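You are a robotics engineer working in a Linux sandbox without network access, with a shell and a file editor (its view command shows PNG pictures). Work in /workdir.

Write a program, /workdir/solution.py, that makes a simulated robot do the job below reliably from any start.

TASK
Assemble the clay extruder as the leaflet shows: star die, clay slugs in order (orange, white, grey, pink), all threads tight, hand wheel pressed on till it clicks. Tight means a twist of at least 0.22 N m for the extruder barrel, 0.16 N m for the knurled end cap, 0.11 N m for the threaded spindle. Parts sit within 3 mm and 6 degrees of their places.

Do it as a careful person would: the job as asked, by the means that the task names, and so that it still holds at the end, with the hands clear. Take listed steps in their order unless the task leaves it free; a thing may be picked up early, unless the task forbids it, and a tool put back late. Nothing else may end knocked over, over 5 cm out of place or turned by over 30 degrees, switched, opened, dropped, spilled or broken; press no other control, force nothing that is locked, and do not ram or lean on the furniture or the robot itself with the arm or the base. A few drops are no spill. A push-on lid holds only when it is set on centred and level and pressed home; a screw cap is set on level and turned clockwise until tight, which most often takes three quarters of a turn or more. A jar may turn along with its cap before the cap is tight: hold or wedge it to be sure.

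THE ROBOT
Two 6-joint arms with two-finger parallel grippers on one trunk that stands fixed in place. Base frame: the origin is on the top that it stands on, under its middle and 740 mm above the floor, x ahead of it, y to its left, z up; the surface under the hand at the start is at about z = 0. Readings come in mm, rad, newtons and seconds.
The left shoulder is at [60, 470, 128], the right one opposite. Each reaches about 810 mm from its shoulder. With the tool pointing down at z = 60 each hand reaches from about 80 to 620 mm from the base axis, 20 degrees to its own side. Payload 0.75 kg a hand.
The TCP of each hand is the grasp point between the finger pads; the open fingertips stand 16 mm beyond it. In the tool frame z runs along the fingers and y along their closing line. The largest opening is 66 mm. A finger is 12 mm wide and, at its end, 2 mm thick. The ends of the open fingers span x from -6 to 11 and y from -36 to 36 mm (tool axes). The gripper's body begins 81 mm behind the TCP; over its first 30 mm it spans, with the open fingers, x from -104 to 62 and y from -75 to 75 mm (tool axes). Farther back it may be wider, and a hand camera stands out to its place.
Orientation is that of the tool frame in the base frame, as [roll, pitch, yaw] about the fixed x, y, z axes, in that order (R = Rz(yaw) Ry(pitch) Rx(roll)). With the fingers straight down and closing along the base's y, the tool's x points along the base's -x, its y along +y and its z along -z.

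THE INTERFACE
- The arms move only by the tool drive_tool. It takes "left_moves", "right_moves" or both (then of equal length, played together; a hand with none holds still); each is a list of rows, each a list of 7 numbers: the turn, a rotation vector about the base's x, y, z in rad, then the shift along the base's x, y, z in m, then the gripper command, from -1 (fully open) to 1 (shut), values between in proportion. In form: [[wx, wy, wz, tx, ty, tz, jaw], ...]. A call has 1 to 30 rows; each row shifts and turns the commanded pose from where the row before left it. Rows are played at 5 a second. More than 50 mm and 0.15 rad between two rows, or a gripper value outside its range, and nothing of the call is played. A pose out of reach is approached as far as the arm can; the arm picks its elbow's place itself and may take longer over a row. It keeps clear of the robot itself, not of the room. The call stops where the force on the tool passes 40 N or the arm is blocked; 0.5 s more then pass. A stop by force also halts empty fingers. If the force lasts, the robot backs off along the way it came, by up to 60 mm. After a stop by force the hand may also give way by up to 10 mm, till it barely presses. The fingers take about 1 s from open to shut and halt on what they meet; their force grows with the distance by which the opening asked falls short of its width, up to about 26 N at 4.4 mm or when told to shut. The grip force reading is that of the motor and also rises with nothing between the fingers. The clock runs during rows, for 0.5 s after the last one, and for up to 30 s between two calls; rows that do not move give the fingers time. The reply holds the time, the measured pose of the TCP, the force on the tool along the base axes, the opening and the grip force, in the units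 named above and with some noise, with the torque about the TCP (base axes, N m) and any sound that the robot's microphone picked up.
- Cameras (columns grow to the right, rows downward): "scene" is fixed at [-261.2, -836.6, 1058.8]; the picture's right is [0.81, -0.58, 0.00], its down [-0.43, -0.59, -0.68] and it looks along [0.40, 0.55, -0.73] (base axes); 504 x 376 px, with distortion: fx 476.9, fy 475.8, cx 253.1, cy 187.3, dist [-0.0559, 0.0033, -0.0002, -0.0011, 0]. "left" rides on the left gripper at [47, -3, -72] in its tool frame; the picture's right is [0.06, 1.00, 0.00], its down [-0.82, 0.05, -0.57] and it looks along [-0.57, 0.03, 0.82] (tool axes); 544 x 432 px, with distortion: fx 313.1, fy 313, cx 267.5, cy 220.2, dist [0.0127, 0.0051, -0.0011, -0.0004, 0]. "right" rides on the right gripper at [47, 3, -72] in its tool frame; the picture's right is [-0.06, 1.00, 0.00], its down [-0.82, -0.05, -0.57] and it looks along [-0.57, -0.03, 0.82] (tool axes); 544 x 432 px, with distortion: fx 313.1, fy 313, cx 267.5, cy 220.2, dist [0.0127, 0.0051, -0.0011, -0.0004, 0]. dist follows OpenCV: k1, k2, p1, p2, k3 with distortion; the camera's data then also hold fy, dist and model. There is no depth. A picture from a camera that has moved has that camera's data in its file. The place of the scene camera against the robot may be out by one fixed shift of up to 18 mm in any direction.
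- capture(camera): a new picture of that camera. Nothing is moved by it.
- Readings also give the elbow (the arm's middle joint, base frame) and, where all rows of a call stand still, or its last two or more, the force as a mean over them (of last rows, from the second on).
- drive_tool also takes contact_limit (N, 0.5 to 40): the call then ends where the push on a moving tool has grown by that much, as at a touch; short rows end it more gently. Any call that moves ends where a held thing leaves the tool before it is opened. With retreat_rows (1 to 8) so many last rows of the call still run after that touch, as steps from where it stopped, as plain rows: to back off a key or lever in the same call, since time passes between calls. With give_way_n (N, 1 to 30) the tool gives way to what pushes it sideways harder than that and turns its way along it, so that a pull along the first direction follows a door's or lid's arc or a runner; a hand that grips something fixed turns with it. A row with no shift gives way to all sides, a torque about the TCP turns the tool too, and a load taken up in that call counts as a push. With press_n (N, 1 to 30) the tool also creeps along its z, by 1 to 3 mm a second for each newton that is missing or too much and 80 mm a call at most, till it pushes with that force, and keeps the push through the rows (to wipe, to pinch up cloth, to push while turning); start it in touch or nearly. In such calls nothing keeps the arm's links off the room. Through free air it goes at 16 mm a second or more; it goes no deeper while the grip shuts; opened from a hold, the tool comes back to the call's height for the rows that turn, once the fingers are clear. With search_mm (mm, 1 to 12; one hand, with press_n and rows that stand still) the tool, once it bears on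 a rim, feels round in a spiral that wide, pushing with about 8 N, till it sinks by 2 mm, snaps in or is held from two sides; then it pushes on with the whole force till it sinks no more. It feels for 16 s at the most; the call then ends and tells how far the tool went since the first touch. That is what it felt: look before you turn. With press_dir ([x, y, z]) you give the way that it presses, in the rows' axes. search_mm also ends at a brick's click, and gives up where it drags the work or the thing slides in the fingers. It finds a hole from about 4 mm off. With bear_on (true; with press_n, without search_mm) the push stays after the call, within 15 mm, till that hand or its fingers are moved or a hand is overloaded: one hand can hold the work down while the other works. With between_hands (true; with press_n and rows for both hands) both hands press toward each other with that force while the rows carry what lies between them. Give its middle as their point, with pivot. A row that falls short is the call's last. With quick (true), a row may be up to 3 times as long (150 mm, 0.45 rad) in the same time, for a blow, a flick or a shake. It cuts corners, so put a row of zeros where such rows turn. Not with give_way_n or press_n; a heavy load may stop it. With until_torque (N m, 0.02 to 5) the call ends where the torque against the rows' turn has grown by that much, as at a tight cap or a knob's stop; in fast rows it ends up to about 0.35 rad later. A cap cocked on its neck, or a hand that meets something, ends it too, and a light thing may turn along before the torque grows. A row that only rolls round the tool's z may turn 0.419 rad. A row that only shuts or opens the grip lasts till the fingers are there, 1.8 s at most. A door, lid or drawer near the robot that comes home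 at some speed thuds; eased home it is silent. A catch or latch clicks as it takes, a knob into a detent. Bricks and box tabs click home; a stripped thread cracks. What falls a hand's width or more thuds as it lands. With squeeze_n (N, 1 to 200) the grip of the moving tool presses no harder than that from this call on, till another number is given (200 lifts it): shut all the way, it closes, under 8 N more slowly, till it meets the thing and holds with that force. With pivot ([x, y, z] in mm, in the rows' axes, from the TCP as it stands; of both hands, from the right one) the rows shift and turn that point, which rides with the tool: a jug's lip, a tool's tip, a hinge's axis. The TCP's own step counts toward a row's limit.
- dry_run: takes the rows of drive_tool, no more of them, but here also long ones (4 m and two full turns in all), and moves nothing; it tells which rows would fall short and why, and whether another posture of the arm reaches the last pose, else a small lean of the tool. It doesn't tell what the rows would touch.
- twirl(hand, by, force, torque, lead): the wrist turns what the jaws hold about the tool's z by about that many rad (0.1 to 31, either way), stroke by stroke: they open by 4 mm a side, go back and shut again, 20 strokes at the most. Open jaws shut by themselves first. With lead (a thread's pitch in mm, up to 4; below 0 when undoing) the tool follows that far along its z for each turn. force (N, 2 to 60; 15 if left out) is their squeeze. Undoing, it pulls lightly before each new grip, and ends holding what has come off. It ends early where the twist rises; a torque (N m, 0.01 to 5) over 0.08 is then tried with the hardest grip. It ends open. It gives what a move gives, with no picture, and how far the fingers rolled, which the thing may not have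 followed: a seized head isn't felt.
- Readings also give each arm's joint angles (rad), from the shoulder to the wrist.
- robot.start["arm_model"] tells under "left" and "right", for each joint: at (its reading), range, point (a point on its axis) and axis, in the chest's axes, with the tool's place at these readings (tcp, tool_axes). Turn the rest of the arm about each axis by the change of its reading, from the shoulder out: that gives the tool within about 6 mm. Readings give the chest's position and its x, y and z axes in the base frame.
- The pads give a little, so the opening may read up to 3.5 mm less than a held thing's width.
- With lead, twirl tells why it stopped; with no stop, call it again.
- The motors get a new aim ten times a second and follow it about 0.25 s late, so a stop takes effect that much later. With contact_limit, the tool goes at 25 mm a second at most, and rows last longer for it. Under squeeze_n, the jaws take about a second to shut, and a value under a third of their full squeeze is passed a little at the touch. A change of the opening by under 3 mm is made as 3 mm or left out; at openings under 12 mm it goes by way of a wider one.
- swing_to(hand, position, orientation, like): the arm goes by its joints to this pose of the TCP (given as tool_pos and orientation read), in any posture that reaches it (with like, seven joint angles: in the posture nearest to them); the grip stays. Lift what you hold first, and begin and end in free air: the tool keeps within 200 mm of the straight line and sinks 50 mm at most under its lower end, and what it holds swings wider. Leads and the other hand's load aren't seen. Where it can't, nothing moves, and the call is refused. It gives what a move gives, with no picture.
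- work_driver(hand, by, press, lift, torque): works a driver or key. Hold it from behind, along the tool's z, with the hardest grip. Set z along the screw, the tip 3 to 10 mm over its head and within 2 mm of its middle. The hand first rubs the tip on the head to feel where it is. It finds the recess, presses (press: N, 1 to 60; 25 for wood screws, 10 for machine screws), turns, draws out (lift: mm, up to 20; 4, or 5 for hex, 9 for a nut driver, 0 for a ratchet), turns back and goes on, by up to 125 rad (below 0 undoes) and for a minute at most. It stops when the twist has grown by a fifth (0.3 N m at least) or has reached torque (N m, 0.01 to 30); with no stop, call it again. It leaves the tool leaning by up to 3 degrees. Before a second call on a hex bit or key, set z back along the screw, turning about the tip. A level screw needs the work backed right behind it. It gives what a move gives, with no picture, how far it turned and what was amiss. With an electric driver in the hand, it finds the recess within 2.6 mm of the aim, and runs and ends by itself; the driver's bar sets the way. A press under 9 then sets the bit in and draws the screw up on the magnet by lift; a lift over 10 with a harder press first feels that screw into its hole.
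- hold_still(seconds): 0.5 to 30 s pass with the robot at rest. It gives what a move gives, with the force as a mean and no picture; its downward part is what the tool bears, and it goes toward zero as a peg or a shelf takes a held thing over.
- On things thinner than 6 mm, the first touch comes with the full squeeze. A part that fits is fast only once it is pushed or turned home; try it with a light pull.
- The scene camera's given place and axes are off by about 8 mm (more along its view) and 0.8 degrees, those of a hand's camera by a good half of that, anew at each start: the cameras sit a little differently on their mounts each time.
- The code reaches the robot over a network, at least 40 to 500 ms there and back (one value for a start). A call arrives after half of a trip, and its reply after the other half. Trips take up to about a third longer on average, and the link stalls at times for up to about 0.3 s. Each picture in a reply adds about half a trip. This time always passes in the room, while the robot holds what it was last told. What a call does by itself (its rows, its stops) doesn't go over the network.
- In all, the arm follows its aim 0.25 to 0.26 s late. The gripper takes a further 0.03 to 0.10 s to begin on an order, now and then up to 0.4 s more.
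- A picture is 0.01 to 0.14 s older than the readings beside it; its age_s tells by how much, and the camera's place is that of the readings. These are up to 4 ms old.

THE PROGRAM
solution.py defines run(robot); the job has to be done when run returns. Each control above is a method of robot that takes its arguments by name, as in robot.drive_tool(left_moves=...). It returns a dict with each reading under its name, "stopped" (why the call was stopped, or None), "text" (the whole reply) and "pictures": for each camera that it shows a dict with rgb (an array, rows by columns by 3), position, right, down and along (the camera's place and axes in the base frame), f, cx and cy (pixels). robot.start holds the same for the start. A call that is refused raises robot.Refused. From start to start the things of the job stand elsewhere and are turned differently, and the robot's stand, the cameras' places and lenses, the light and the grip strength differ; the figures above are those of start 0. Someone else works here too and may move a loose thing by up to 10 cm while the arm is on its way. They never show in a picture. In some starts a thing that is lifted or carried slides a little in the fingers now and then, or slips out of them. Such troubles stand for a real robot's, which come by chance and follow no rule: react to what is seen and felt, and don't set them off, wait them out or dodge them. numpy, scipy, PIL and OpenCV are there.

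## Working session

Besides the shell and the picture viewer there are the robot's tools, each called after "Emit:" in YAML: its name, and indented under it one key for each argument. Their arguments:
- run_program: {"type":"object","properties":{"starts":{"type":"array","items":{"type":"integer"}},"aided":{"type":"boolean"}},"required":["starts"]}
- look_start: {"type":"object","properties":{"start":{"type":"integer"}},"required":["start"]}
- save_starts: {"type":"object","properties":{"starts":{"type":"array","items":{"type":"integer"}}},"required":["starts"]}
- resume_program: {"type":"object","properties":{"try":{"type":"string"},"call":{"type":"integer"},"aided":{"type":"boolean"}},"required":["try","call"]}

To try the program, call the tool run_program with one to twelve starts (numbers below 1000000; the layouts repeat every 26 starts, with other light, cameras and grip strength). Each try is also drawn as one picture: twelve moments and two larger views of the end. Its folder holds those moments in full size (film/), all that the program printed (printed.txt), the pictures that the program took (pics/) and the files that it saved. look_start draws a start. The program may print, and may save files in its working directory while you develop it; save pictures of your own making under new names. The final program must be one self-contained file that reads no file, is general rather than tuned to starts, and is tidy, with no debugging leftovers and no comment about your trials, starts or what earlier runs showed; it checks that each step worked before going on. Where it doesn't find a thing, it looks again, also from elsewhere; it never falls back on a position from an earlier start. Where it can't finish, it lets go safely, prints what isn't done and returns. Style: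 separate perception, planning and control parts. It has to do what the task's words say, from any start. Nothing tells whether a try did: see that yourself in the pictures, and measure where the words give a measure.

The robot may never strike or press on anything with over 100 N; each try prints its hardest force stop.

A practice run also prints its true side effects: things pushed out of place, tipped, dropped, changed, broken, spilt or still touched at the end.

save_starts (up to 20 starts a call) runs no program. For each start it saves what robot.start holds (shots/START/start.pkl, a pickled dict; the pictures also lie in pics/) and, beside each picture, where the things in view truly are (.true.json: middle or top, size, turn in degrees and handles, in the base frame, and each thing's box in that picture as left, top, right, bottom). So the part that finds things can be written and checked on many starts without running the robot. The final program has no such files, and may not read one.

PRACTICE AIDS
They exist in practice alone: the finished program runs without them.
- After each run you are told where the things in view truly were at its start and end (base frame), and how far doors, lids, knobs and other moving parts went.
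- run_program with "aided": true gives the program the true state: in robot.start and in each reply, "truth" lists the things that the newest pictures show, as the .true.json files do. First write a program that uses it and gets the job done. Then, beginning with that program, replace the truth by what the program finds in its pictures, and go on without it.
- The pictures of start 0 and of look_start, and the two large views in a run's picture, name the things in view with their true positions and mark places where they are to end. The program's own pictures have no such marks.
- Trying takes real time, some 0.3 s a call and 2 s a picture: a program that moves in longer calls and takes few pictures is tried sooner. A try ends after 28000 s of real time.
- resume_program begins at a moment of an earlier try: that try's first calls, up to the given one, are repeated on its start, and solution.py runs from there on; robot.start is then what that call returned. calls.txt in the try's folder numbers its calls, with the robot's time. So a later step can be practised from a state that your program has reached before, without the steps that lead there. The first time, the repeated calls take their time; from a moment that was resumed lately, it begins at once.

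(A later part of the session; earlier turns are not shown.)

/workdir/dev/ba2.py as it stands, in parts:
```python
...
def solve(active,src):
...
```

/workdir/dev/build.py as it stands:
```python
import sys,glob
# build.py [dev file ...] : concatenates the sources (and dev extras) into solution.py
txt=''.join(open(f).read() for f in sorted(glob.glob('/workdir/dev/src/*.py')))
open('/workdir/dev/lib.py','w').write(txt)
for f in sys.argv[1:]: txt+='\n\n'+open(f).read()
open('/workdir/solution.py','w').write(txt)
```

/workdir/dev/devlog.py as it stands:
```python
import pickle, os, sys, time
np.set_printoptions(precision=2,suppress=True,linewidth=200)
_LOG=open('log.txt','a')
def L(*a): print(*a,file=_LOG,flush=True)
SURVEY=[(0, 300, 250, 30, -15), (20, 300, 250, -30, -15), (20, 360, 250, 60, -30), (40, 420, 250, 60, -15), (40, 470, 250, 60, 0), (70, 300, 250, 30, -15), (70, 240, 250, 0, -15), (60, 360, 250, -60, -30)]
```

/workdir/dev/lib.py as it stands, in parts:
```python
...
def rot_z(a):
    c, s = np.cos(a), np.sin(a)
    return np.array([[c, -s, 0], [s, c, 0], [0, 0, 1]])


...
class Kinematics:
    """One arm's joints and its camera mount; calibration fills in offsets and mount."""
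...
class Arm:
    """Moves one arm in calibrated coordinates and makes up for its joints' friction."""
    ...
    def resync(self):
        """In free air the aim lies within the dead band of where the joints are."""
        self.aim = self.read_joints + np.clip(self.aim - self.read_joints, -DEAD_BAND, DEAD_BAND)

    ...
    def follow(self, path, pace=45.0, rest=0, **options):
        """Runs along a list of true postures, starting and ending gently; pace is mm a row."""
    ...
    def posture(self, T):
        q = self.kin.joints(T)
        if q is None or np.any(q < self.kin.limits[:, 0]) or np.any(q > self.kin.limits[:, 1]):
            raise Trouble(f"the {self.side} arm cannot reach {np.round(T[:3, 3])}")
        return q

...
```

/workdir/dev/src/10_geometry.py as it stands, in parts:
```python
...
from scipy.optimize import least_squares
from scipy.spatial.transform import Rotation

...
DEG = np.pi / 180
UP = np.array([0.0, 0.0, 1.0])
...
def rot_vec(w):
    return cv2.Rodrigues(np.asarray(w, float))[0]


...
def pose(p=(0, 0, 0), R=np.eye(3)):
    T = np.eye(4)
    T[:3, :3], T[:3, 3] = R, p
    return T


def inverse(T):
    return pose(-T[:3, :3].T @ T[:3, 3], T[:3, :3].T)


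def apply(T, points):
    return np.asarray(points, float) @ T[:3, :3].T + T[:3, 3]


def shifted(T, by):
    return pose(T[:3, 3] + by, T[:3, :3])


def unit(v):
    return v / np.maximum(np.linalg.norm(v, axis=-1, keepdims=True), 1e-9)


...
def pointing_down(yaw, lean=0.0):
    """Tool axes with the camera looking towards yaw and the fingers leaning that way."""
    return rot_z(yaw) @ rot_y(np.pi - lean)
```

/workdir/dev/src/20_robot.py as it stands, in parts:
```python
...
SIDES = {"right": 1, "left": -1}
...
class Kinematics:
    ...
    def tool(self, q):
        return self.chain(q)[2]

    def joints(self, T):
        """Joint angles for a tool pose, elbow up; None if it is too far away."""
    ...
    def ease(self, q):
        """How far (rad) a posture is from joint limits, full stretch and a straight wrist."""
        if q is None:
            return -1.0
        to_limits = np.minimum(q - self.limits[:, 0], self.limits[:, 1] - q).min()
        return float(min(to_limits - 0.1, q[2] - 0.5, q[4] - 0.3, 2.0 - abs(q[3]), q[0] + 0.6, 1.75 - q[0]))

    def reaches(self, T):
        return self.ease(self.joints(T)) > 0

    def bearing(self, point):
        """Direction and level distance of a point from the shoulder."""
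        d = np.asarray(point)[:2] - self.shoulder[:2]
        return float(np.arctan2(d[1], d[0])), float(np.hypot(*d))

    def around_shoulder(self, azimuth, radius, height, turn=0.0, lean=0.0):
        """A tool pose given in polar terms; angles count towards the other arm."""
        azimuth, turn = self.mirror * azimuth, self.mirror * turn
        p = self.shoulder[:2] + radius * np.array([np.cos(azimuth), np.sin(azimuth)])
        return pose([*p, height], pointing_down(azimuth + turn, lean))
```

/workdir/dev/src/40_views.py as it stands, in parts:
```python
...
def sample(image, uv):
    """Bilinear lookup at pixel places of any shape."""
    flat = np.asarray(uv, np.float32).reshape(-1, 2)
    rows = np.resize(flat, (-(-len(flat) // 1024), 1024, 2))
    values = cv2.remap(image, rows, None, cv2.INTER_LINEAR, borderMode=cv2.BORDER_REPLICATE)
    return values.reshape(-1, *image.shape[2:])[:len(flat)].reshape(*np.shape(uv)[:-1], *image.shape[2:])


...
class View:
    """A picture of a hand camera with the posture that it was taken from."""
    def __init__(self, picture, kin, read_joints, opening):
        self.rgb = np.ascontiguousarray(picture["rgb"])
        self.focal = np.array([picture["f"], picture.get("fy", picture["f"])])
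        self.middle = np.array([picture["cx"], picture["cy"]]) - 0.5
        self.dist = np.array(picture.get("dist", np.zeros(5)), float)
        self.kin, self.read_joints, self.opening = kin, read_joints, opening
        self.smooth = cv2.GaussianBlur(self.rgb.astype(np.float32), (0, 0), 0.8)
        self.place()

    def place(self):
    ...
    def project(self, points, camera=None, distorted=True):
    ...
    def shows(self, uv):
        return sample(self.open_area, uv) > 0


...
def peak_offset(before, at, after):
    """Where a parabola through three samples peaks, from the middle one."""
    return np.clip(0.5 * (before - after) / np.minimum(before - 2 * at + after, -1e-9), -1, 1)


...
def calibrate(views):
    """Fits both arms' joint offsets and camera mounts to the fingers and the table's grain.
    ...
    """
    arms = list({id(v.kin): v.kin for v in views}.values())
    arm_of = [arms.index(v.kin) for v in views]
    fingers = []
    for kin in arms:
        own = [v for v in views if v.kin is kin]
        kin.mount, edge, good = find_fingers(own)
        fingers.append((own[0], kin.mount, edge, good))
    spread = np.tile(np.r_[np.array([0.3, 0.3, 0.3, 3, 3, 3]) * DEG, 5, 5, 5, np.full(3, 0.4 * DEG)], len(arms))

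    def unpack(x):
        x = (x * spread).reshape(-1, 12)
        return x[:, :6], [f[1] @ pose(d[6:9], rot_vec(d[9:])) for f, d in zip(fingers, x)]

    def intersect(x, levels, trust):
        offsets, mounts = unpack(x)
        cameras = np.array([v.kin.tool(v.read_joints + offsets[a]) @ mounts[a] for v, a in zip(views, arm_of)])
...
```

```bash
cd /workdir; python3 - <<'E'
s=open('dev/src/10_geometry.py').read()
s=s.replace("from scipy.spatial.transform","from scipy.spatial import ConvexHull\nfrom scipy.spatial.transform")
s+='''

def ring(radius, z, sides=48):
    """Corners of a regular polygon about the z axis, the first of them on x."""
    turn = np.arange(sides) * 2 * np.pi / sides
    return np.c_[radius * np.cos(turn), radius * np.sin(turn), np.full(sides, z)]


def edge_pieces(a, b, normal, other_normal):
    """Cuts an edge into short pieces: rows of middle, extent and its two faces' normals."""
    count = int(np.linalg.norm(b - a) / 2.5) + 1
    middles = a + (np.arange(count)[:, None] + 0.5) / count * (b - a)
    return np.c_[middles, np.tile(np.r_[(b - a) / count, normal, other_normal], (count, 1))]


class Solid:
    """A convex body, with the rims of any holes in its upper and lower face."""

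    def __init__(self, corners, rims=()):
        self.corners = np.asarray(corners, float)
        hull = ConvexHull(self.corners)
        self.planes = np.unique(hull.equations.round(5), axis=0)
        normals, edges = hull.equations[:, :3], []
        for face, (triangle, neighbours) in enumerate(zip(hull.simplices, hull.neighbors)):
            for k, other in enumerate(neighbours):
                if other > face and normals[face] @ normals[other] < 0.9999:
                    edges.append(edge_pieces(*self.corners[np.delete(triangle, k)], normals[face], normals[other]))
        for rim in rims:
            normal = UP * np.sign(rim[0, 2] - self.corners[:, 2].mean())
            edges += [edge_pieces(a, b, normal, normal) for a, b in zip(rim, np.roll(rim, 1, axis=0))]
        self.edges = np.vstack(edges)

    def outline(self, eye):
        """Middles and extents of the pieces of edge that show from a place."""
        middle, extent, normal, other = np.split(self.edges, 4, axis=1)
        facing, other_facing = (((eye - middle) * n).sum(1) > 0 for n in (normal, other))
        bend = (normal * other).sum(1)
        shown = (facing != other_facing) | (facing & ((bend < 0.6) | (bend > 0.9999)))
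        return middle[shown], extent[shown]

    def distance(self, points):
        """How far points lie outside (at least)."""
        return (points @ self.planes[:, :3].T + self.planes[:, 3]).max(-1)

    def hides(self, points, eye):
        """Which points lie in or behind this body, seen from a place."""
        at_eye = self.planes[:, :3] @ eye + self.planes[:, 3] + 0.2
        at_point = points @ self.planes[:, :3].T + self.planes[:, 3] + 0.2
        crossing = at_eye / np.where(at_eye == at_point, 1e-9, at_eye - at_point)
        enters = np.where(at_point < at_eye, crossing, 0).max(1)
        leaves = np.where(at_point > at_eye, crossing, 1).min(1)
        return enters < np.minimum(leaves, 1)


def turned(profile, sides=48, rims=()):
    """A body of revolution from (radius, height) pairs."""
    return Solid(np.vstack([ring(r, z, sides) for r, z in profile]), rims)


def cylinder(radius, low, high, fillet=0.0, rims=()):
    arc = np.arange(4) * np.pi / 6 if fillet else [0.0]
    return turned([(radius - fillet * (1 - np.cos(a)), z + way * fillet * (np.sin(a) - 1))
                   for a in arc for z, way in ((low, -1), (high, 1))], rims=rims)


def box(x_range, y_range, z_range, rims=()):
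    return Solid(list(itertools.product(x_range, y_range, z_range)), rims)
'''
open('dev/src/10_geometry.py','w').write(s)
E
cat > dev/src/45_fit.py <<'E'


# ======================================================================================
# Perception: fitting a shape to edges
# ======================================================================================


def visible_outline(shape, T, view, others=()):
    """Pieces of a shape's edges that a view shows: places, pixels, normals and weights.

    others are (shape, pose) pairs that may stand in the way.
    """
    eye = apply(inverse(T), view.eye)
    middles, extents = [], []
    for solid in shape:
        middle, extent = solid.outline(eye)
        for other in shape:
            if other is not solid:
                clear = ~other.hides(middle, eye)
                middle, extent = middle[clear], extent[clear]
        middles.append(middle)
        extents.append(extent)
    points, extents = apply(T, np.vstack(middles)), np.vstack(extents) @ T[:3, :3].T
    uv = view.project(points)
    clear = view.shows(uv) & ((points - view.eye) @ view.camera[:3, 2] > 20)
    for other, place in others:
        back = inverse(place)
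        for solid in other:
            clear[clear] = ~solid.hides(apply(back, points[clear]), apply(back, view.eye))
    points, uv = points[clear], uv[clear]
    along = view.project(points + extents[clear] / 2) - view.project(points - extents[clear] / 2)
    return points, uv, unit(along[:, ::-1] * [1, -1]), np.minimum(np.linalg.norm(along, axis=1) / 3, 1.5)


def edges_across(view, uv, normal, reach):
    """The four clearest edges on each line through a pixel: their offsets and strengths (0 to 1)."""
    steps = np.arange(-int(reach) - 1, int(reach) + 2.0)
    pixels = uv[:, None] + steps[:, None] * normal[:, None]
    du, dv = (sample(slope, pixels) for slope in view.slopes)
    nu, nv = normal.T[:, :, None, None]
    across, along = np.linalg.norm(du * nu + dv * nv, axis=-1), np.linalg.norm(dv * nu - du * nv, axis=-1)
    power = np.maximum(across ** 2 - 3 * along ** 2, 0)
    strength = power / (power + (0.035 * (sample(view.smooth, pixels).mean(-1) + 30)) ** 2) * view.shows(pixels)
    before, at, after = across[:, :-2], across[:, 1:-1], across[:, 2:]
    strength = strength[:, 1:-1] * (at > before) * (at >= after) * (0.5 + 0.5 * at / (at.max(1, keepdims=True) + 1e-6))
    best = np.argsort(-strength, axis=1)[:, :4]
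    return [np.take_along_axis(a, best, 1) for a in (steps[1:-1] + peak_offset(before, at, after), strength)]


def edge_evidence(shape, T, views, others, reach):
    """For each visible piece of edge: pixels moved per change of pose, nearby edges and a weight."""
    found = []
    for view in views:
        points, uv, normal, weight = visible_outline(shape, T, view, others)
        if len(points) > 5:
            slopes = np.stack([((view.project(points + 0.1 * axis) - uv) * normal).sum(1) * 10 for axis in np.eye(3)], 1)
            pixels = min(4 + reach * np.linalg.norm(slopes, axis=1).max(), 40)
            found.append((np.c_[slopes, np.cross(points - T[:3, 3], slopes)], *edges_across(view, uv, normal, pixels), weight))
    return [np.concatenate(column) for column in zip(*found)]


def fit_shape(shape, T, views, spread, others=(), about=np.eye(3)):
    """Moves a shape from a guessed pose onto the edges in some views.

    spread tells how far off the guess may be: three shifts (mm) and three turns (degrees),
    along the axes in about. Returns the pose and the share of its outline that lies on edges.
    """
    scale = np.kron(np.eye(2), about) * (np.array(spread, float) * [1, 1, 1, DEG, DEG, DEG])
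    guess, x = T, np.zeros(6)
    for reach, widths in ((1.5 * max(spread[:3]), (2.0, 1.4)), (0.5, (1.4, 1.0, 0.8)), (0.0, (0.8, 0.7, 0.7))):
        evidence = edge_evidence(shape, T, views, others, reach)
        if not evidence:
            return T, 0.0
        J, offsets, strengths, weights = evidence
        J, step = J @ scale, np.zeros(6)

        def support(moves, width):
            misses = offsets - moves[..., None]
            return misses, strengths * np.exp(-0.5 * (misses / width) ** 2)

        if reach > 0.5:
            pixels = np.sqrt(weights @ J ** 2 / weights.sum())
            counts = np.minimum(np.ceil(1.5 * pixels / 1.8) * (pixels > 1), 12)
            while np.prod(2 * counts + 1) > 3000:
                counts[counts.argmax()] -= 1
            grid = np.array(list(itertools.product(*(np.linspace(-1.5, 1.5, 2 * int(n) + 1) * (n > 0) for n in counts))))
            some = slice(None, None, len(J) // 250 + 1)
            near = strengths[some] * np.exp(-0.125 * (offsets[some] - (grid @ J[some].T)[..., None]) ** 2)
            step = grid[(near.max(-1) @ weights[some] * np.exp(-0.02 * (grid ** 2).sum(1))).argmax()]
        for width in widths * 2:
            misses, votes = support(J @ step, width)
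            rows, best = np.arange(len(J)), votes.argmax(1)
            trust = weights * votes[rows, best]
            step = step + np.linalg.solve(J.T @ (trust[:, None] * J) + np.eye(6), J.T @ (trust * misses[rows, best]) - x - step)
        x = x + step
        change = scale @ x
        T = pose(guess[:3, 3] + change[:3], rot_vec(change[3:]) @ guess[:3, :3])
    return T, float(support(J @ step, 1.0)[1].max(1) @ weights / (weights.sum() + 5))
E
python3 - <<'E'
s=open('/workdir/dev/src/40_views.py').read()
s=s.replace("""(0, 0), 0.8)
        self.place()""","""(0, 0), 0.8)
        self.slopes = [cv2.Scharr(self.smooth, -1, *way, scale=1 / 32) for way in ((1, 0), (0, 1))]
        self.place()""")
open('/workdir/dev/src/40_views.py','w').write(s)
E
cat > dev/e2.py <<'E'
def truths(reply):
    t=reply.get('truth') or []
    return {th['name']:th for th in (t if isinstance(t,list) else t['things'])}
def survey(robot,arms):
    views=[]; out=[]; TR=truths(robot.start)
    for a in arms.values(): a.follow([a.posture(a.kin.around_shoulder(0,280,260))]); a.resync()
    for a in arms.values():
        for az,r,z,t,l in SURVEY:
            a.follow([a.posture(a.kin.around_shoulder(az*DEG,r,z,t*DEG,l*DEG))],rest=2); a.resync()
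            if a.reply['stopped']: print(a.reply['stopped'])
            pic=robot.capture(camera=a.side); out.append((a.side,pic['pictures'][a.side],a.read_joints,a.opening,pic.get('truth')))
            views.append(View(pic['pictures'][a.side],a.kin,a.read_joints,a.opening)); TR.update(truths(pic))
        a.follow([a.posture(a.kin.around_shoulder(0,280,260))]); a.resync()
    pickle.dump((robot.start,out),open('survey.pkl','wb'))
    return views,TR
def run(robot):
    arms={s:Arm(robot,s) for s in SIDES}
    views,TR=survey(robot,arms)
    calibrate(views); out=[]; rng=np.random.default_rng(int(views[0].rgb.sum()))
    for a in arms.values():
        for name,th in TR.items():
            if any(k in name for k in ('leaflet','board','pot','bowl')): continue
            c=np.array(th['centre'])
            if (c[1]>20)!=(a.side=='left'): continue
            az,r=a.kin.bearing(c); n=0
            for k in range(200):
                yaw=az+rng.uniform(-1.3,1.3); lean=(rng.uniform(-25,5) if n==0 else rng.uniform(10,40))*DEG
                R=pointing_down(yaw,lean); look=R@a.kin.mount[:3,2]
                eye=c-look*rng.uniform(135,170); T=pose(eye-R@a.kin.mount[:3,3],R)
                body=apply(T,[[x,y,-81] for x in(-104,70) for y in(-75,75)]+[[0,y,16] for y in (-36,36)])
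                if not a.kin.reaches(T) or body[:,2].min()<72 or (body[:,0]>490+0.4*body[:,2]).any() or body[:,0].min()<20: continue
                up=shifted(a.tool,[0,0,max(0,150-a.tool[2,3])])
                a.follow([q for q in (a.kin.joints(up),a.kin.joints(shifted(T,[0,0,50])),a.posture(T)) if a.kin.ease(q)>-0.05],rest=3); a.resync()
                if a.reply['stopped']: print(a.reply['stopped'])
                pic=robot.capture(camera=a.side); out.append((a.side,pic['pictures'][a.side],a.read_joints,a.opening,pic.get('truth'),name))
                n+=1
                if n==2: break
        a.follow([a.posture(a.kin.around_shoulder(0,280,260))]); a.resync()
    pickle.dump(out,open('close.pkl','wb'))
E
python3 dev/build.py dev/devlog.py dev/e2.py
```

```text
(no output)
```

Emit:
run_program:
  starts: [0,3,7,9,12,16]
  aided: true

```text
start 0: the program ran to its end; ended at 132 s after 72 calls; force stops 0; side effects: none; picture: runs/009_start0/film.png
truly, at the start (base frame, mm): cast extruder stand middle [300.0, -148.0, 31.0], turned -98.0 degrees; six-sided die holder middle [240.0, 126.0, 27.0], turned -90.0 degrees; star die middle [141.0, 134.0, 9.0], turned 88.0 degrees; orange clay slug middle [144.0, -110.0, 13.0], turned -38.0 degrees; white clay slug middle [195.0, -402.0, 17.0], turned 18.0 degrees; grey clay slug middle [99.0, -22.0, 8.0], turned -73.0 degrees; pink clay slug middle [458.0, -50.0, 17.0], turned -152.0 degrees; extruder piston middle [281.0, -404.0, 18.0], turned 66.0 degrees; extruder barrel middle [342.0, 75.0, 26.0], turned 73.0 degrees; knurled end cap middle [436.0, -115.0, 21.0], turned -55.0 degrees; threaded spindle middle [397.0, -413.0, 20.0], turned -68.0 degrees; hand wheel middle [396.0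, 279.0, 19.0], turned -14.0 degrees; extruder ware board middle [320.0, -35.0, 5.0], turned -90.0 degrees; spindle block middle [389.0, -305.0, 32.0], turned -90.0 degrees; clay extruder leaflet middle [594.0, -50.0, 133.0], turned -90.0 degrees; sealed red paint pot middle [616.0, -477.0, 31.0], turned -78.0 degrees
truly, at the end (base frame, mm): cast extruder stand middle [300.0, -148.0, 31.0], turned -98.0 degrees; six-sided die holder middle [240.0, 126.0, 27.0], turned -90.0 degrees; star die middle [141.0, 134.0, 9.0], turned 88.0 degrees; orange clay slug middle [144.0, -110.0, 13.0], turned -38.0 degrees; white clay slug middle [195.0, -402.0, 17.0], turned 18.0 degrees; grey clay slug middle [99.0, -22.0, 8.0], turned -73.0 degrees; pink clay slug middle [458.0, -50.0, 17.0], turned -152.0 degrees; extruder piston middle [281.0, -404.0, 18.0], turned 66.0 degrees; extruder barrel middle [342.0, 75.0, 26.0], turned 73.0 degrees; knurled end cap middle [436.0, -115.0, 21.0], turned -55.0 degrees; threaded spindle middle [397.0, -413.0, 20.0], turned -68.0 degrees; hand wheel middle [396.0, 279.0, 19.0], turned -14.0 degrees; spindle block middle [389.0, -305.0, 32.0], turned -90.0 degrees; square die middle [241.0, 291.0, 14.0], turned -90.0 degrees; sealed red paint pot middle [616.0, -477.0, 31.0], turned -78.0 degrees; terracotta pinch bowl middle [616.0, 453.0, 26.0], turned -90.0 degrees

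start 3: the program ran to its end; ended at 137 s after 68 calls; force stops 0; side effects: none; picture: runs/009_start3/film.png
truly, at the start (base frame, mm): cast extruder stand middle [351.0, 0.0, 31.0], turned -90.0 degrees; six-sided die holder middle [291.0, 160.0, 27.0], turned -90.0 degrees; star die middle [235.0, 294.0, 14.0], turned 85.0 degrees; orange clay slug middle [297.0, -108.0, 17.0], turned -175.0 degrees; white clay slug middle [221.0, -77.0, 17.0], turned 49.0 degrees; grey clay slug middle [208.0, -262.0, 17.0], turned -169.0 degrees; pink clay slug middle [371.0, -130.0, 17.0], turned 77.0 degrees; extruder piston middle [327.0, -287.0, 18.0], turned 103.0 degrees; extruder barrel middle [439.0, 105.0, 26.0], turned 8.0 degrees; knurled end cap middle [452.0, 5.0, 21.0], turned 93.0 degrees; threaded spindle middle [379.0, -306.0, 20.0], turned -92.0 degrees; hand wheel middle [448.0, 221.0, 19.0], turned -113.0 degrees; extruder ware board middle [371.0, 0.0, 5.0], turned -90.0 degrees; spindle block middle [441.0, -270.0, 32.0], turned -90.0 degrees; clay extruder leaflet middle [644.0, 0.0, 133.0], turned -90.0 degrees; square die middle [291.0, 325.0, 14.0], turned -90.0 degrees
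truly, at the end (base frame, mm): cast extruder stand middle [351.0, 0.0, 31.0], turned -90.0 degrees; six-sided die holder middle [291.0, 160.0, 27.0], turned -90.0 degrees; star die middle [235.0, 294.0, 14.0], turned 85.0 degrees; orange clay slug middle [297.0, -108.0, 17.0], turned -175.0 degrees; white clay slug middle [221.0, -77.0, 17.0], turned 49.0 degrees; grey clay slug middle [208.0, -262.0, 17.0], turned -169.0 degrees; pink clay slug middle [371.0, -130.0, 17.0], turned 77.0 degrees; extruder piston middle [327.0, -287.0, 18.0], turned 103.0 degrees; extruder barrel middle [439.0, 105.0, 26.0], turned 8.0 degrees; knurled end cap middle [452.0, 5.0, 21.0], turned 93.0 degrees; threaded spindle middle [379.0, -306.0, 20.0], turned -92.0 degrees; hand wheel middle [448.0, 221.0, 19.0], turned -113.0 degrees; square die middle [291.0, 325.0, 14.0], turned -90.0 degrees; spindle block middle [441.0, -270.0, 32.0], turned -90.0 degrees; sealed red paint pot middle [666.0, -427.0, 31.0], turned -78.0 degrees; sealed green paint pot middle [691.0, -347.0, 31.0], turned -78.0 degrees

start 7: the program ran to its end; ended at 125 s after 66 calls; force stops 0; side effects: none; picture: runs/009_start7/film.png
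truly, at the start (base frame, mm): cast extruder stand middle [351.0, 0.0, 31.0], turned -90.0 degrees; six-sided die holder middle [291.0, 160.0, 27.0], turned -90.0 degrees; star die middle [202.0, 274.0, 12.0], turned 112.0 degrees; orange clay slug middle [188.0, -48.0, 13.0], turned -87.0 degrees; white clay slug middle [298.0, -176.0, 17.0], turned -107.0 degrees; grey clay slug middle [146.0, -125.0, 8.0], turned 125.0 degrees; pink clay slug middle [495.0, 60.0, 17.0], turned 142.0 degrees; extruder piston middle [351.0, -326.0, 18.0], turned -176.0 degrees; extruder barrel middle [478.0, -36.0, 26.0], turned -148.0 degrees; knurled end cap middle [472.0, -153.0, 21.0], turned -18.0 degrees; threaded spindle middle [534.0, -265.0, 16.0], turned 18.0 degrees; hand wheel middle [439.0, 334.0, 19.0], turned -96.0 degrees; extruder ware board middle [371.0, 0.0, 5.0], turned -90.0 degrees; spindle block middle [441.0, -270.0, 32.0], turned -90.0 degrees; square die middle [291.0, 325.0, 14.0], turned -90.0 degrees; clay extruder leaflet middle [644.0, 0.0, 133.0], turned -90.0 degrees
truly, at the end (base frame, mm): cast extruder stand middle [351.0, 0.0, 31.0], turned -90.0 degrees; six-sided die holder middle [291.0, 160.0, 27.0], turned -90.0 degrees; star die middle [202.0, 274.0, 12.0], turned 112.0 degrees; orange clay slug middle [188.0, -48.0, 13.0], turned -87.0 degrees; white clay slug middle [298.0, -176.0, 17.0], turned -107.0 degrees; grey clay slug middle [146.0, -125.0, 8.0], turned 125.0 degrees; pink clay slug middle [495.0, 60.0, 17.0], turned 142.0 degrees; extruder piston middle [351.0, -326.0, 18.0], turned -176.0 degrees; extruder barrel middle [478.0, -36.0, 26.0], turned -148.0 degrees; knurled end cap middle [472.0, -153.0, 21.0], turned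 -18.0 degrees; hand wheel middle [439.0, 334.0, 19.0], turned -96.0 degrees; square die middle [291.0, 325.0, 14.0], turned -90.0 degrees; spindle block middle [441.0, -270.0, 32.0], turned -90.0 degrees; sealed red paint pot middle [666.0, -427.0, 31.0], turned -78.0 degrees; terracotta pinch bowl middle [666.0, 503.0, 26.0], turned -90.0 degrees; sealed green paint pot middle [691.0, -347.0, 31.0], turned -78.0 degrees

start 9: the program ran to its end; ended at 136 s after 64 calls; force stops 0; side effects: none; picture: runs/009_start9/film.png
truly, at the start (base frame, mm): cast extruder stand middle [301.0, 0.0, 31.0], turned -90.0 degrees; six-sided die holder middle [241.0, 160.0, 27.0], turned -90.0 degrees; star die middle [191.0, 222.0, 14.0], turned 146.0 degrees; orange clay slug middle [118.0, -206.0, 8.0], turned -11.0 degrees; white clay slug middle [214.0, -141.0, 17.0], turned -158.0 degrees; grey clay slug middle [197.0, -365.0, 17.0], turned 50.0 degrees; pink clay slug middle [291.0, -160.0, 17.0], turned -90.0 degrees; extruder piston middle [297.0, -346.0, 18.0], turned -111.0 degrees; extruder barrel middle [429.0, -23.0, 26.0], turned -172.0 degrees; knurled end cap middle [424.0, -112.0, 21.0], turned 123.0 degrees; threaded spindle middle [362.0, -374.0, 20.0], turned -156.0 degrees; hand wheel middle [453.0, 295.0, 19.0], turned -167.0 degrees; extruder ware board middle [321.0, 0.0, 5.0], turned -90.0 degrees; spindle block middle [391.0, -270.0, 32.0], turned -90.0 degrees; clay extruder leaflet middle [598.0, 9.0, 133.0], turned -91.0 degrees; square die middle [241.0, 325.0, 14.0], turned -90.0 degrees
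truly, at the end (base frame, mm): cast extruder stand middle [301.0, 0.0, 31.0], turned -90.0 degrees; six-sided die holder middle [241.0, 160.0, 27.0], turned -90.0 degrees; star die middle [191.0, 222.0, 14.0], turned 146.0 degrees; orange clay slug middle [118.0, -206.0, 8.0], turned -11.0 degrees; white clay slug middle [214.0, -141.0, 17.0], turned -158.0 degrees; grey clay slug middle [197.0, -365.0, 17.0], turned 50.0 degrees; pink clay slug middle [291.0, -160.0, 17.0], turned -90.0 degrees; extruder piston middle [297.0, -346.0, 18.0], turned -111.0 degrees; extruder barrel middle [429.0, -23.0, 26.0], turned -172.0 degrees; knurled end cap middle [424.0, -112.0, 21.0], turned 123.0 degrees; threaded spindle middle [362.0, -374.0, 20.0], turned -156.0 degrees; hand wheel middle [453.0, 295.0, 19.0], turned -167.0 degrees; spindle block middle [391.0, -270.0, 32.0], turned -90.0 degrees; square die middle [241.0, 325.0, 14.0], turned -90.0 degrees; sealed red paint pot middle [616.0, -427.0, 31.0], turned -78.0 degrees; terracotta pinch bowl middle [616.0, 503.0, 26.0], turned -90.0 degrees

start 12: the program ran to its end; ended at 119 s after 66 calls; force stops 0; side effects: none; picture: runs/009_start12/film.png
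truly, at the start (base frame, mm): cast extruder stand middle [374.0, 8.0, 31.0], turned 30.0 degrees; six-sided die holder middle [149.0, 159.0, 18.0], turned 39.0 degrees; star die middle [138.0, -20.0, 5.0], turned -66.0 degrees; orange clay slug middle [219.0, -316.0, 17.0], turned 22.0 degrees; white clay slug middle [320.0, -278.0, 17.0], turned 172.0 degrees; grey clay slug middle [285.0, -122.0, 17.0], turned -148.0 degrees; pink clay slug middle [433.0, -151.0, 17.0], turned 153.0 degrees; extruder piston middle [332.0, -211.0, 18.0], turned -19.0 degrees; extruder barrel middle [507.0, 80.0, 26.0], turned -154.0 degrees; knurled end cap middle [480.0, 179.0, 21.0], turned 6.0 degrees; threaded spindle middle [390.0, -363.0, 20.0], turned -54.0 degrees; hand wheel middle [394.0, 277.0, 19.0], turned 28.0 degrees; extruder ware board middle [371.0, 0.0, 5.0], turned -90.0 degrees; spindle block middle [441.0, -270.0, 32.0], turned -90.0 degrees; clay extruder leaflet middle [650.0, -22.0, 133.0], turned -90.0 degrees
truly, at the end (base frame, mm): cast extruder stand middle [374.0, 8.0, 31.0], turned 30.0 degrees; six-sided die holder middle [149.0, 159.0, 18.0], turned 39.0 degrees; star die middle [138.0, -20.0, 5.0], turned -66.0 degrees; orange clay slug middle [219.0, -316.0, 17.0], turned 22.0 degrees; white clay slug middle [320.0, -278.0, 17.0], turned 172.0 degrees; grey clay slug middle [285.0, -122.0, 17.0], turned -148.0 degrees; pink clay slug middle [433.0, -151.0, 17.0], turned 153.0 degrees; extruder piston middle [332.0, -211.0, 18.0], turned -19.0 degrees; extruder barrel middle [507.0, 80.0, 26.0], turned -154.0 degrees; knurled end cap middle [480.0, 179.0, 21.0], turned 6.0 degrees; threaded spindle middle [390.0, -363.0, 20.0], turned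 -54.0 degrees; hand wheel middle [394.0, 277.0, 19.0], turned 28.0 degrees; square die middle [291.0, 325.0, 14.0], turned -90.0 degrees; spindle block middle [441.0, -270.0, 32.0], turned -90.0 degrees; sealed red paint pot middle [666.0, -427.0, 31.0], turned -78.0 degrees; sealed green paint pot middle [691.0, -347.0, 31.0], turned -78.0 degrees

start 16: the program ran to its end; ended at 125 s after 64 calls; force stops 0; side effects: none; picture: runs/009_start16/film.png
truly, at the start (base frame, mm): cast extruder stand middle [355.0, 166.0, 31.0], turned 174.0 degrees; six-sided die holder middle [133.0, 183.0, 18.0], turned -95.0 degrees; star die middle [241.0, 61.0, 14.0], turned -16.0 degrees; white clay slug middle [320.0, -321.0, 17.0], turned -126.0 degrees; grey clay slug middle [124.0, -27.0, 8.0], turned 121.0 degrees; pink clay slug middle [461.0, -84.0, 17.0], turned 35.0 degrees; extruder piston middle [356.0, -254.0, 18.0], turned -155.0 degrees; extruder barrel middle [470.0, 142.0, 26.0], turned 137.0 degrees; knurled end cap middle [362.0, -169.0, 21.0], turned 50.0 degrees; threaded spindle middle [487.0, -359.0, 20.0], turned -47.0 degrees; hand wheel middle [360.0, 332.0, 19.0], turned -52.0 degrees; spindle block middle [441.0, -270.0, 32.0], turned -90.0 degrees; extruder ware board middle [371.0, 0.0, 5.0], turned -90.0 degrees; square die middle [291.0, 325.0, 14.0], turned -90.0 degrees; clay extruder leaflet middle [644.0, 0.0, 133.0], turned -90.0 degrees
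truly, at the end (base frame, mm): cast extruder stand middle [355.0, 166.0, 31.0], turned 174.0 degrees; six-sided die holder middle [133.0, 183.0, 18.0], turned -95.0 degrees; star die middle [241.0, 61.0, 14.0], turned -16.0 degrees; white clay slug middle [320.0, -321.0, 17.0], turned -126.0 degrees; grey clay slug middle [124.0, -27.0, 8.0], turned 121.0 degrees; pink clay slug middle [461.0, -84.0, 17.0], turned 35.0 degrees; extruder piston middle [356.0, -254.0, 18.0], turned -155.0 degrees; extruder barrel middle [470.0, 142.0, 26.0], turned 137.0 degrees; threaded spindle middle [487.0, -359.0, 20.0], turned -47.0 degrees; hand wheel middle [360.0, 332.0, 19.0], turned -52.0 degrees; square die middle [291.0, 325.0, 14.0], turned -90.0 degrees; spindle block middle [441.0, -270.0, 32.0], turned -90.0 degrees; sealed red paint pot middle [666.0, -427.0, 31.0], turned -78.0 degrees; terracotta pinch bowl middle [666.0, 503.0, 26.0], turned -90.0 degrees; sealed green paint pot middle [691.0, -347.0, 31.0], turned -78.0 degrees
```

```bash
cd /workdir; cat > dev/data.py <<'E'
import sys,os,pickle,time; sys.path.insert(0,'/workdir/dev')
from lib import *
np.set_printoptions(precision=2,suppress=True,linewidth=200)
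SHORT={'cast extruder stand':'stand','six-sided die holder':'holder','star die':'die','orange clay slug':'orange','white clay slug':'white','grey clay slug':'grey','pink clay slug':'pink','extruder piston':'piston','extruder barrel':'barrel','knurled end cap':'cap','threaded spindle':'spindle','hand wheel':'wheel','extruder ware board':'board','spindle block':'block','clay extruder leaflet':'leaflet','square die':'square'}
def load(run,fresh=False):
    d=f'/workdir/runs/{run}'
    start,out=pickle.load(open(d+'/survey.pkl','rb'))
    kins={s:Kinematics(s,start) for s in SIDES}
    views=[View(p,kins[s],q,o) for s,p,q,o,t in out]
    if fresh or not os.path.exists(d+'/cal.pkl'):
        pts=calibrate(views); pickle.dump(({s:(k.offsets,k.mount) for s,k in kins.items()},pts),open(d+'/cal.pkl','wb'))
    cal,pts=pickle.load(open(d+'/cal.pkl','rb'))
    for s,k in kins.items(): k.offsets,k.mount=cal[s]
    for v in views: v.place()
    truth={}
    for t in [start.get('truth')]+[o[4] for o in out]:
        if t:
            for th in (t if isinstance(t,list) else t['things']): truth[SHORT.get(th['name'],th['name'])]=th
    close={}
    if os.path.exists(d+'/close.pkl'):
        for s,p,q,o,t,n in pickle.load(open(d+'/close.pkl','rb')): close.setdefault(SHORT[n],[]).append(View(p,kins[s],q,o))
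    return dict(start=start,kins=kins,views=views,truth=truth,close=close,specks=pts)
def crop(v,c,half=40,size=300,draw=None):
    uv=v.project(np.array(c,float)); s=size/2/(half*v.focal[0]/np.linalg.norm(v.eye-c))
    M=np.array([[-s,0,size/2+s*uv[0]],[0,-s,size/2+s*uv[1]]])
    im=cv2.warpAffine(v.rgb[...,::-1],M,(size,size),flags=cv2.INTER_CUBIC)
    if draw is not None:
        for p in draw: cv2.circle(im,tuple(np.round((M@[*p,1])*16).astype(int)),12,(0,0,255),-1,cv2.LINE_AA,4)
    return im
def sheet(ims,cols,out='/workdir/out/a.png'):
    while len(ims)%cols: ims.append(ims[0]*0)
    cv2.imwrite(out,np.vstack([np.hstack(ims[i:i+cols]) for i in range(0,len(ims),cols)]))
RUNS=['009_start%d'%i for i in (0,3,7,9,12,16)]
E
python3 - <<'E'
import sys; sys.path.insert(0,'dev')
from data import *
ims=[]
for run in RUNS:
    D=load(run)
    print(run,[(np.degrees(k.offsets)) for k in D['kins'].values()])
    if run in RUNS[1:3]:
      for n in ('stand','holder','die','orange','white','piston','barrel','cap','spindle','wheel'):
        for v in D['close'].get(n,[])[1:]: ims.append(crop(v,D['truth'][n]['centre'],max(D['truth'][n]['size'])*0.65,340))
sheet(ims,5)
E
```

```text
009_start0 [array([ 0.14, -0.24,  0.39, -1.  , -1.54, -1.87]), array([ 0.49, -0.34,  0.58, -0.74, -2.62, -2.78])]
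009_start3 [array([ 0.65,  0.19, -0.02, -2.28,  0.43,  1.76]), array([-1.9 ,  0.03,  0.13,  6.21,  0.05,  0.64])]
009_start7 [array([-0.46,  0.06,  0.24,  1.58, -2.37, -3.28]), array([-0.86,  0.02, -0.13,  2.73, -1.69,  0.05])]
009_start9 [array([-0.55, -0.32,  0.64,  0.08,  0.23,  3.03]), array([-0.69, -0.36,  0.8 ,  3.51, -2.33, -1.92])]
009_start12 [array([ 0.58, -0.21,  0.62, -2.37,  0.12,  1.67]), array([ 0.74, -0.05, -0.02, -1.57,  0.05,  1.77])]
009_start16 [array([-0.08, -0.04,  0.25, -0.51,  1.96, -2.86]), array([-0.46, -0.18, -0.07,  2.21,  1.15,  4.64])]
```

View /workdir/out/a.png

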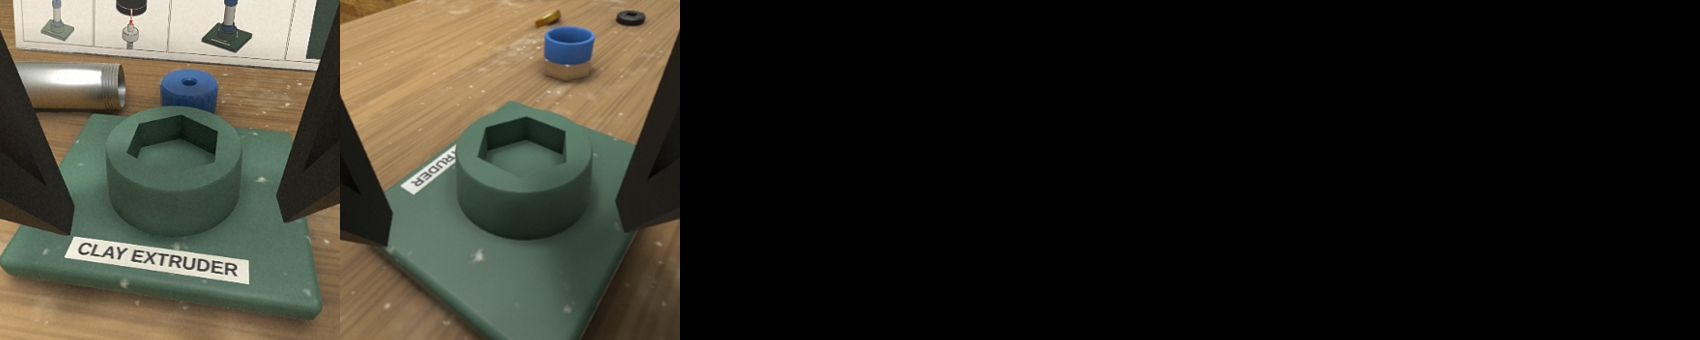

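```bash
cd /workdir; sed -i 's/np.array(\[0.3, 0.3, 0.3, 3, 3, 3\])/np.array([1.0, 0.5, 0.5, 3, 3, 3])/' dev/src/40_views.py; python3 dev/build.py; python3 - <<'E'
import sys; sys.path.insert(0,'dev')
from data import *
ims=[]
for run in RUNS:
    D=load(run,True)
    print(run,[(np.degrees(k.offsets)) for k in D['kins'].values()])
    if run in RUNS[1:3]:
      for n in ('block','holder','die','orange','white','piston','barrel','cap','spindle','wheel'):
        for v in D['close'].get(n,[])[:1]: ims.append(crop(v,D['truth'][n]['centre'],max(D['truth'][n]['size'])*0.7,340))
sheet(ims,5)
E
```

```text
009_start0 [array([ 0.14, -0.25,  0.39, -1.  , -1.54, -1.87]), array([ 0.49, -0.35,  0.58, -0.74, -2.62, -2.77])]
009_start3 [array([ 0.65,  0.19, -0.02, -2.28,  0.43,  1.76]), array([-1.9 ,  0.03,  0.13,  6.21,  0.05,  0.64])]
009_start7 [array([-0.46,  0.07,  0.24,  1.59, -2.37, -3.28]), array([-0.86,  0.02, -0.13,  2.73, -1.69,  0.05])]
009_start9 [array([-0.55, -0.32,  0.64,  0.08,  0.23,  3.03]), array([-0.69, -0.36,  0.8 ,  3.51, -2.33, -1.92])]
009_start12 [array([ 0.58, -0.21,  0.61, -2.37,  0.12,  1.67]), array([ 0.74, -0.05, -0.01, -1.57,  0.04,  1.77])]
009_start16 [array([-0.08, -0.04,  0.25, -0.51,  1.95, -2.86]), array([-0.47, -0.18, -0.07,  2.21,  1.15,  4.63])]
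```

View /workdir/out/a.png

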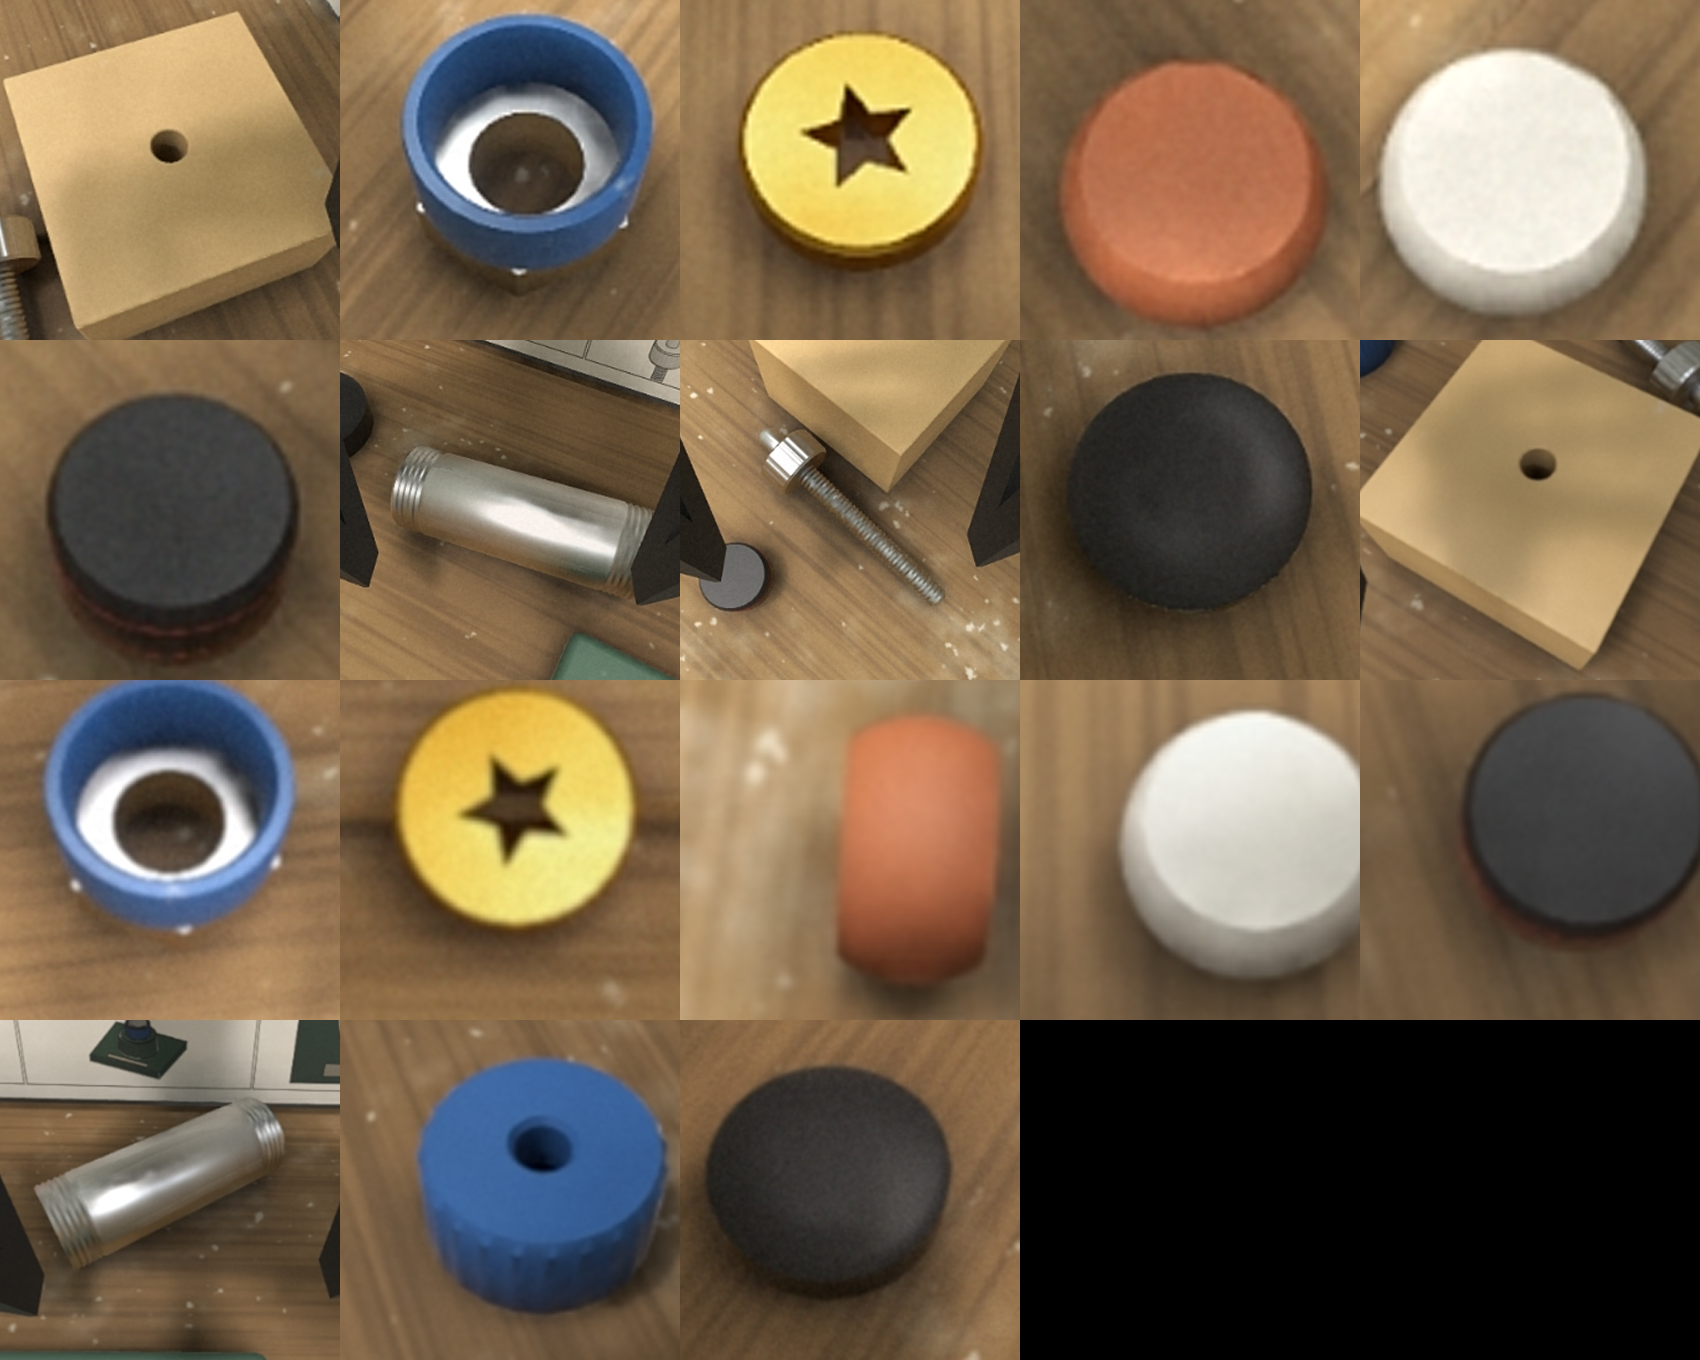

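```bash
cd /workdir; cat > dev/src/30_things.py <<'E'


# ======================================================================================
# Models: the things (each stands on its own z = 0, with its axis along z)
# ======================================================================================

BOARD = np.array([330.0, 880.0, 9.0])
SLUGS = ("orange", "white", "grey", "pink")
SHAPES = {
    "stand": [box((-70, 70), (-60, 60), (0, 14)), cylinder(33, 14, 44, rims=[ring(24, 44, 6)])],
    "holder": [turned([(23.1, 0), (23.1, 14)], 6), cylinder(22, 14, 35, rims=[ring(18, 35)])],
    "die": [cylinder(17, 0, 9)],
    "barrel": [cylinder(17, 0, 95, rims=[ring(15, 0), ring(15, 95)])],
    **dict.fromkeys(SLUGS, [turned([(11.5, 0), (13, 4), (13.5, 8), (13, 12), (11.5, 16)])]),
    "piston": [cylinder(14, 0, 18)],
    "cap": [cylinder(22, 0, 23, rims=[ring(6, 23)])],
    "spindle": [cylinder(5, 0, 80), cylinder(14, 80, 96), cylinder(4, 96, 108)],
    "wheel": [turned([(26, 0), (27, 12), (20, 17), (5, 19)])],
    "square die": [cylinder(17, 0, 9)],
    "block": [box((-40, 40), (-40, 40), (0, 45), rims=[ring(5.5, 45)])],
}
E
python3 dev/build.py; cat >> dev/data.py <<'E'
def true_pose(n,th):
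    c=np.array(th['centre'],float); h=th['size'][2]
    R=rot_z(th['yaw']*DEG)
    return pose(c-[0,0,h/2],R)
E
python3 - <<'E'
import sys; sys.path.insert(0,'dev')
from data import *
for run in RUNS+['008_start2','008_start5']:
    D=load(run,True); print(run)
    for side,k in D['kins'].items():
      o=[]
      for n in ('stand','holder','white','pink','piston','cap','block','square'):
        th=D['truth'].get(n)
        if not th or th['tilt']: continue
        T=true_pose(n,th); V=[v for v in D['views'] if v.kin is k and np.linalg.norm(v.eye-T[:3,3])<450]
        F,sc=fit_shape(SHAPES[n if n!='square' else 'die'],T,V,(7,7,2,0,0,2))
        if sc>0.3: o.append('%s %s %.2f'%(n,np.round(F[:3,3]-T[:3,3],1),sc))
      print('  ',side,'; '.join(o))
E
```

```text
009_start0
   right stand [ 2.6 -0.7  0.6] 0.35; white [ 3.5 -0.3  2.2] 0.47; pink [ 3.8 -1.2  1.7] 0.49; piston [ 2.6 -0.8  1.7] 0.64; cap [ 4.7 -1.3 -0.9] 0.72; block [ 3.7 -1.4 -1.1] 0.81
   left holder [ 5.2 -1.5 -0.4] 0.53; pink [3.6 0.2 1.8] 0.49; cap [ 4.7 -2.3 -1.4] 0.76; square [ 5.4 -1.3  0.5] 0.79
009_start3
   right stand [-3.6  0.1 -4.2] 0.53; white [-2.3 -3.4  3.2] 0.59; pink [-2.2 -2.3  1.8] 0.57; piston [-1.8 -1.9  3.2] 0.70; cap [-2.1 -2.3 -2. ] 0.83; block [-1.9 -2.  -0.6] 0.78
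   left stand [-2.8 -5.9 -3.9] 0.51; holder [-1.1 -3.8 -0. ] 0.52; white [-1.5 -2.1  2.5] 0.55; cap [-1.8 -3.4 -2.8] 0.78; square [-2.3 -4.2  0.2] 0.72
009_start7
   right stand [ 5.   0.4 -1.5] 0.47; white [6.6 0.8 2. ] 0.48; pink [ 5.1 -3.3  2.1] 0.51; piston [6.5 1.2 1.8] 0.72; cap [ 6.2  1.  -2.4] 0.66; block [ 6.6  1.  -1.9] 0.77
   left stand [ 5.2 -3.8 -4.6] 0.47; holder [ 6.8 -1.1 -0.3] 0.51; pink [ 5.8 -1.   1.4] 0.44; square [ 6.3 -1.7  0.4] 0.67
009_start9
   right stand [-1.8  0.3 -4.6] 0.49; white [ 0.1 -1.   1.4] 0.53; pink [ 0.4 -1.7 -0.5] 0.49; piston [-2.3 -2.2  3.1] 0.69; cap [-0.5 -3.  -1.3] 0.76; block [-1.4 -2.9 -1. ] 0.82
   left stand [-0.5 -5.8 -3. ] 0.51; holder [ 2.9 -3.6 -0.6] 0.54; white [-1.1  1.2 -0.1] 0.37; cap [-0.2 -4.4 -1.5] 0.75; square [ 2.8 -3.7  0.9] 0.72
009_start12
   right stand [-2.   0.8 -2.4] 0.50; white [-3.7 -1.5  2.7] 0.46; pink [-3.2 -2.   2.9] 0.56; piston [-2.9 -1.9  2.3] 0.68; block [-2.8 -2.4 -1.6] 0.78
   left stand [-3.1 -4.8 -4.3] 0.51; holder [-1.3 -0.1  1.5] 0.53; cap [-1.1 -1.3 -0.9] 0.65; square [-1.  -0.1  0.2] 0.72
009_start16
   right white [-7.6 -0.5  1.9] 0.57; pink [-6.6 -2.5  2.1] 0.56; piston [-6.5 -1.7  1.9] 0.64; cap [-6.2 -1.5 -1.8] 0.71; block [-6.9 -2.4 -0.7] 0.82
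   left stand [-3.2 -2.7 -1.6] 0.38; holder [-5.  -2.1 -0.9] 0.55; pink [-6.5 -0.8  0.9] 0.48; square [-4.5 -2.1  1.3] 0.72
008_start2
   right stand [ 1.8  7.1 -1.7] 0.51; white [5.  4.4 1.8] 0.37; pink [1.4 5.  3. ] 0.54; piston [3.1 4.4 2.1] 0.66; cap [ 2.2  6.  -1. ] 0.62; block [3.2 5.2 0.3] 0.77
   left stand [ 1.2  2.6 -2.9] 0.54; holder [-0.9  3.2 -0.1] 0.51; square [-2.5  3.1  0.5] 0.73
008_start5
   right stand [-3.1  5.  -4.7] 0.49; white [0.4 1.8 2.1] 0.42; pink [-1.7  3.4  2.2] 0.50; piston [0.4 2.1 2.6] 0.72; cap [-0.1  2.8 -0.3] 0.73; block [1.  2.3 0.7] 0.85
   left stand [-2.5  0.7 -2. ] 0.57; holder [-2.1  2.8  0.6] 0.47; pink [-1.2  1.9  0.2] 0.40; square [-2.9  2.4  0.3] 0.71
```

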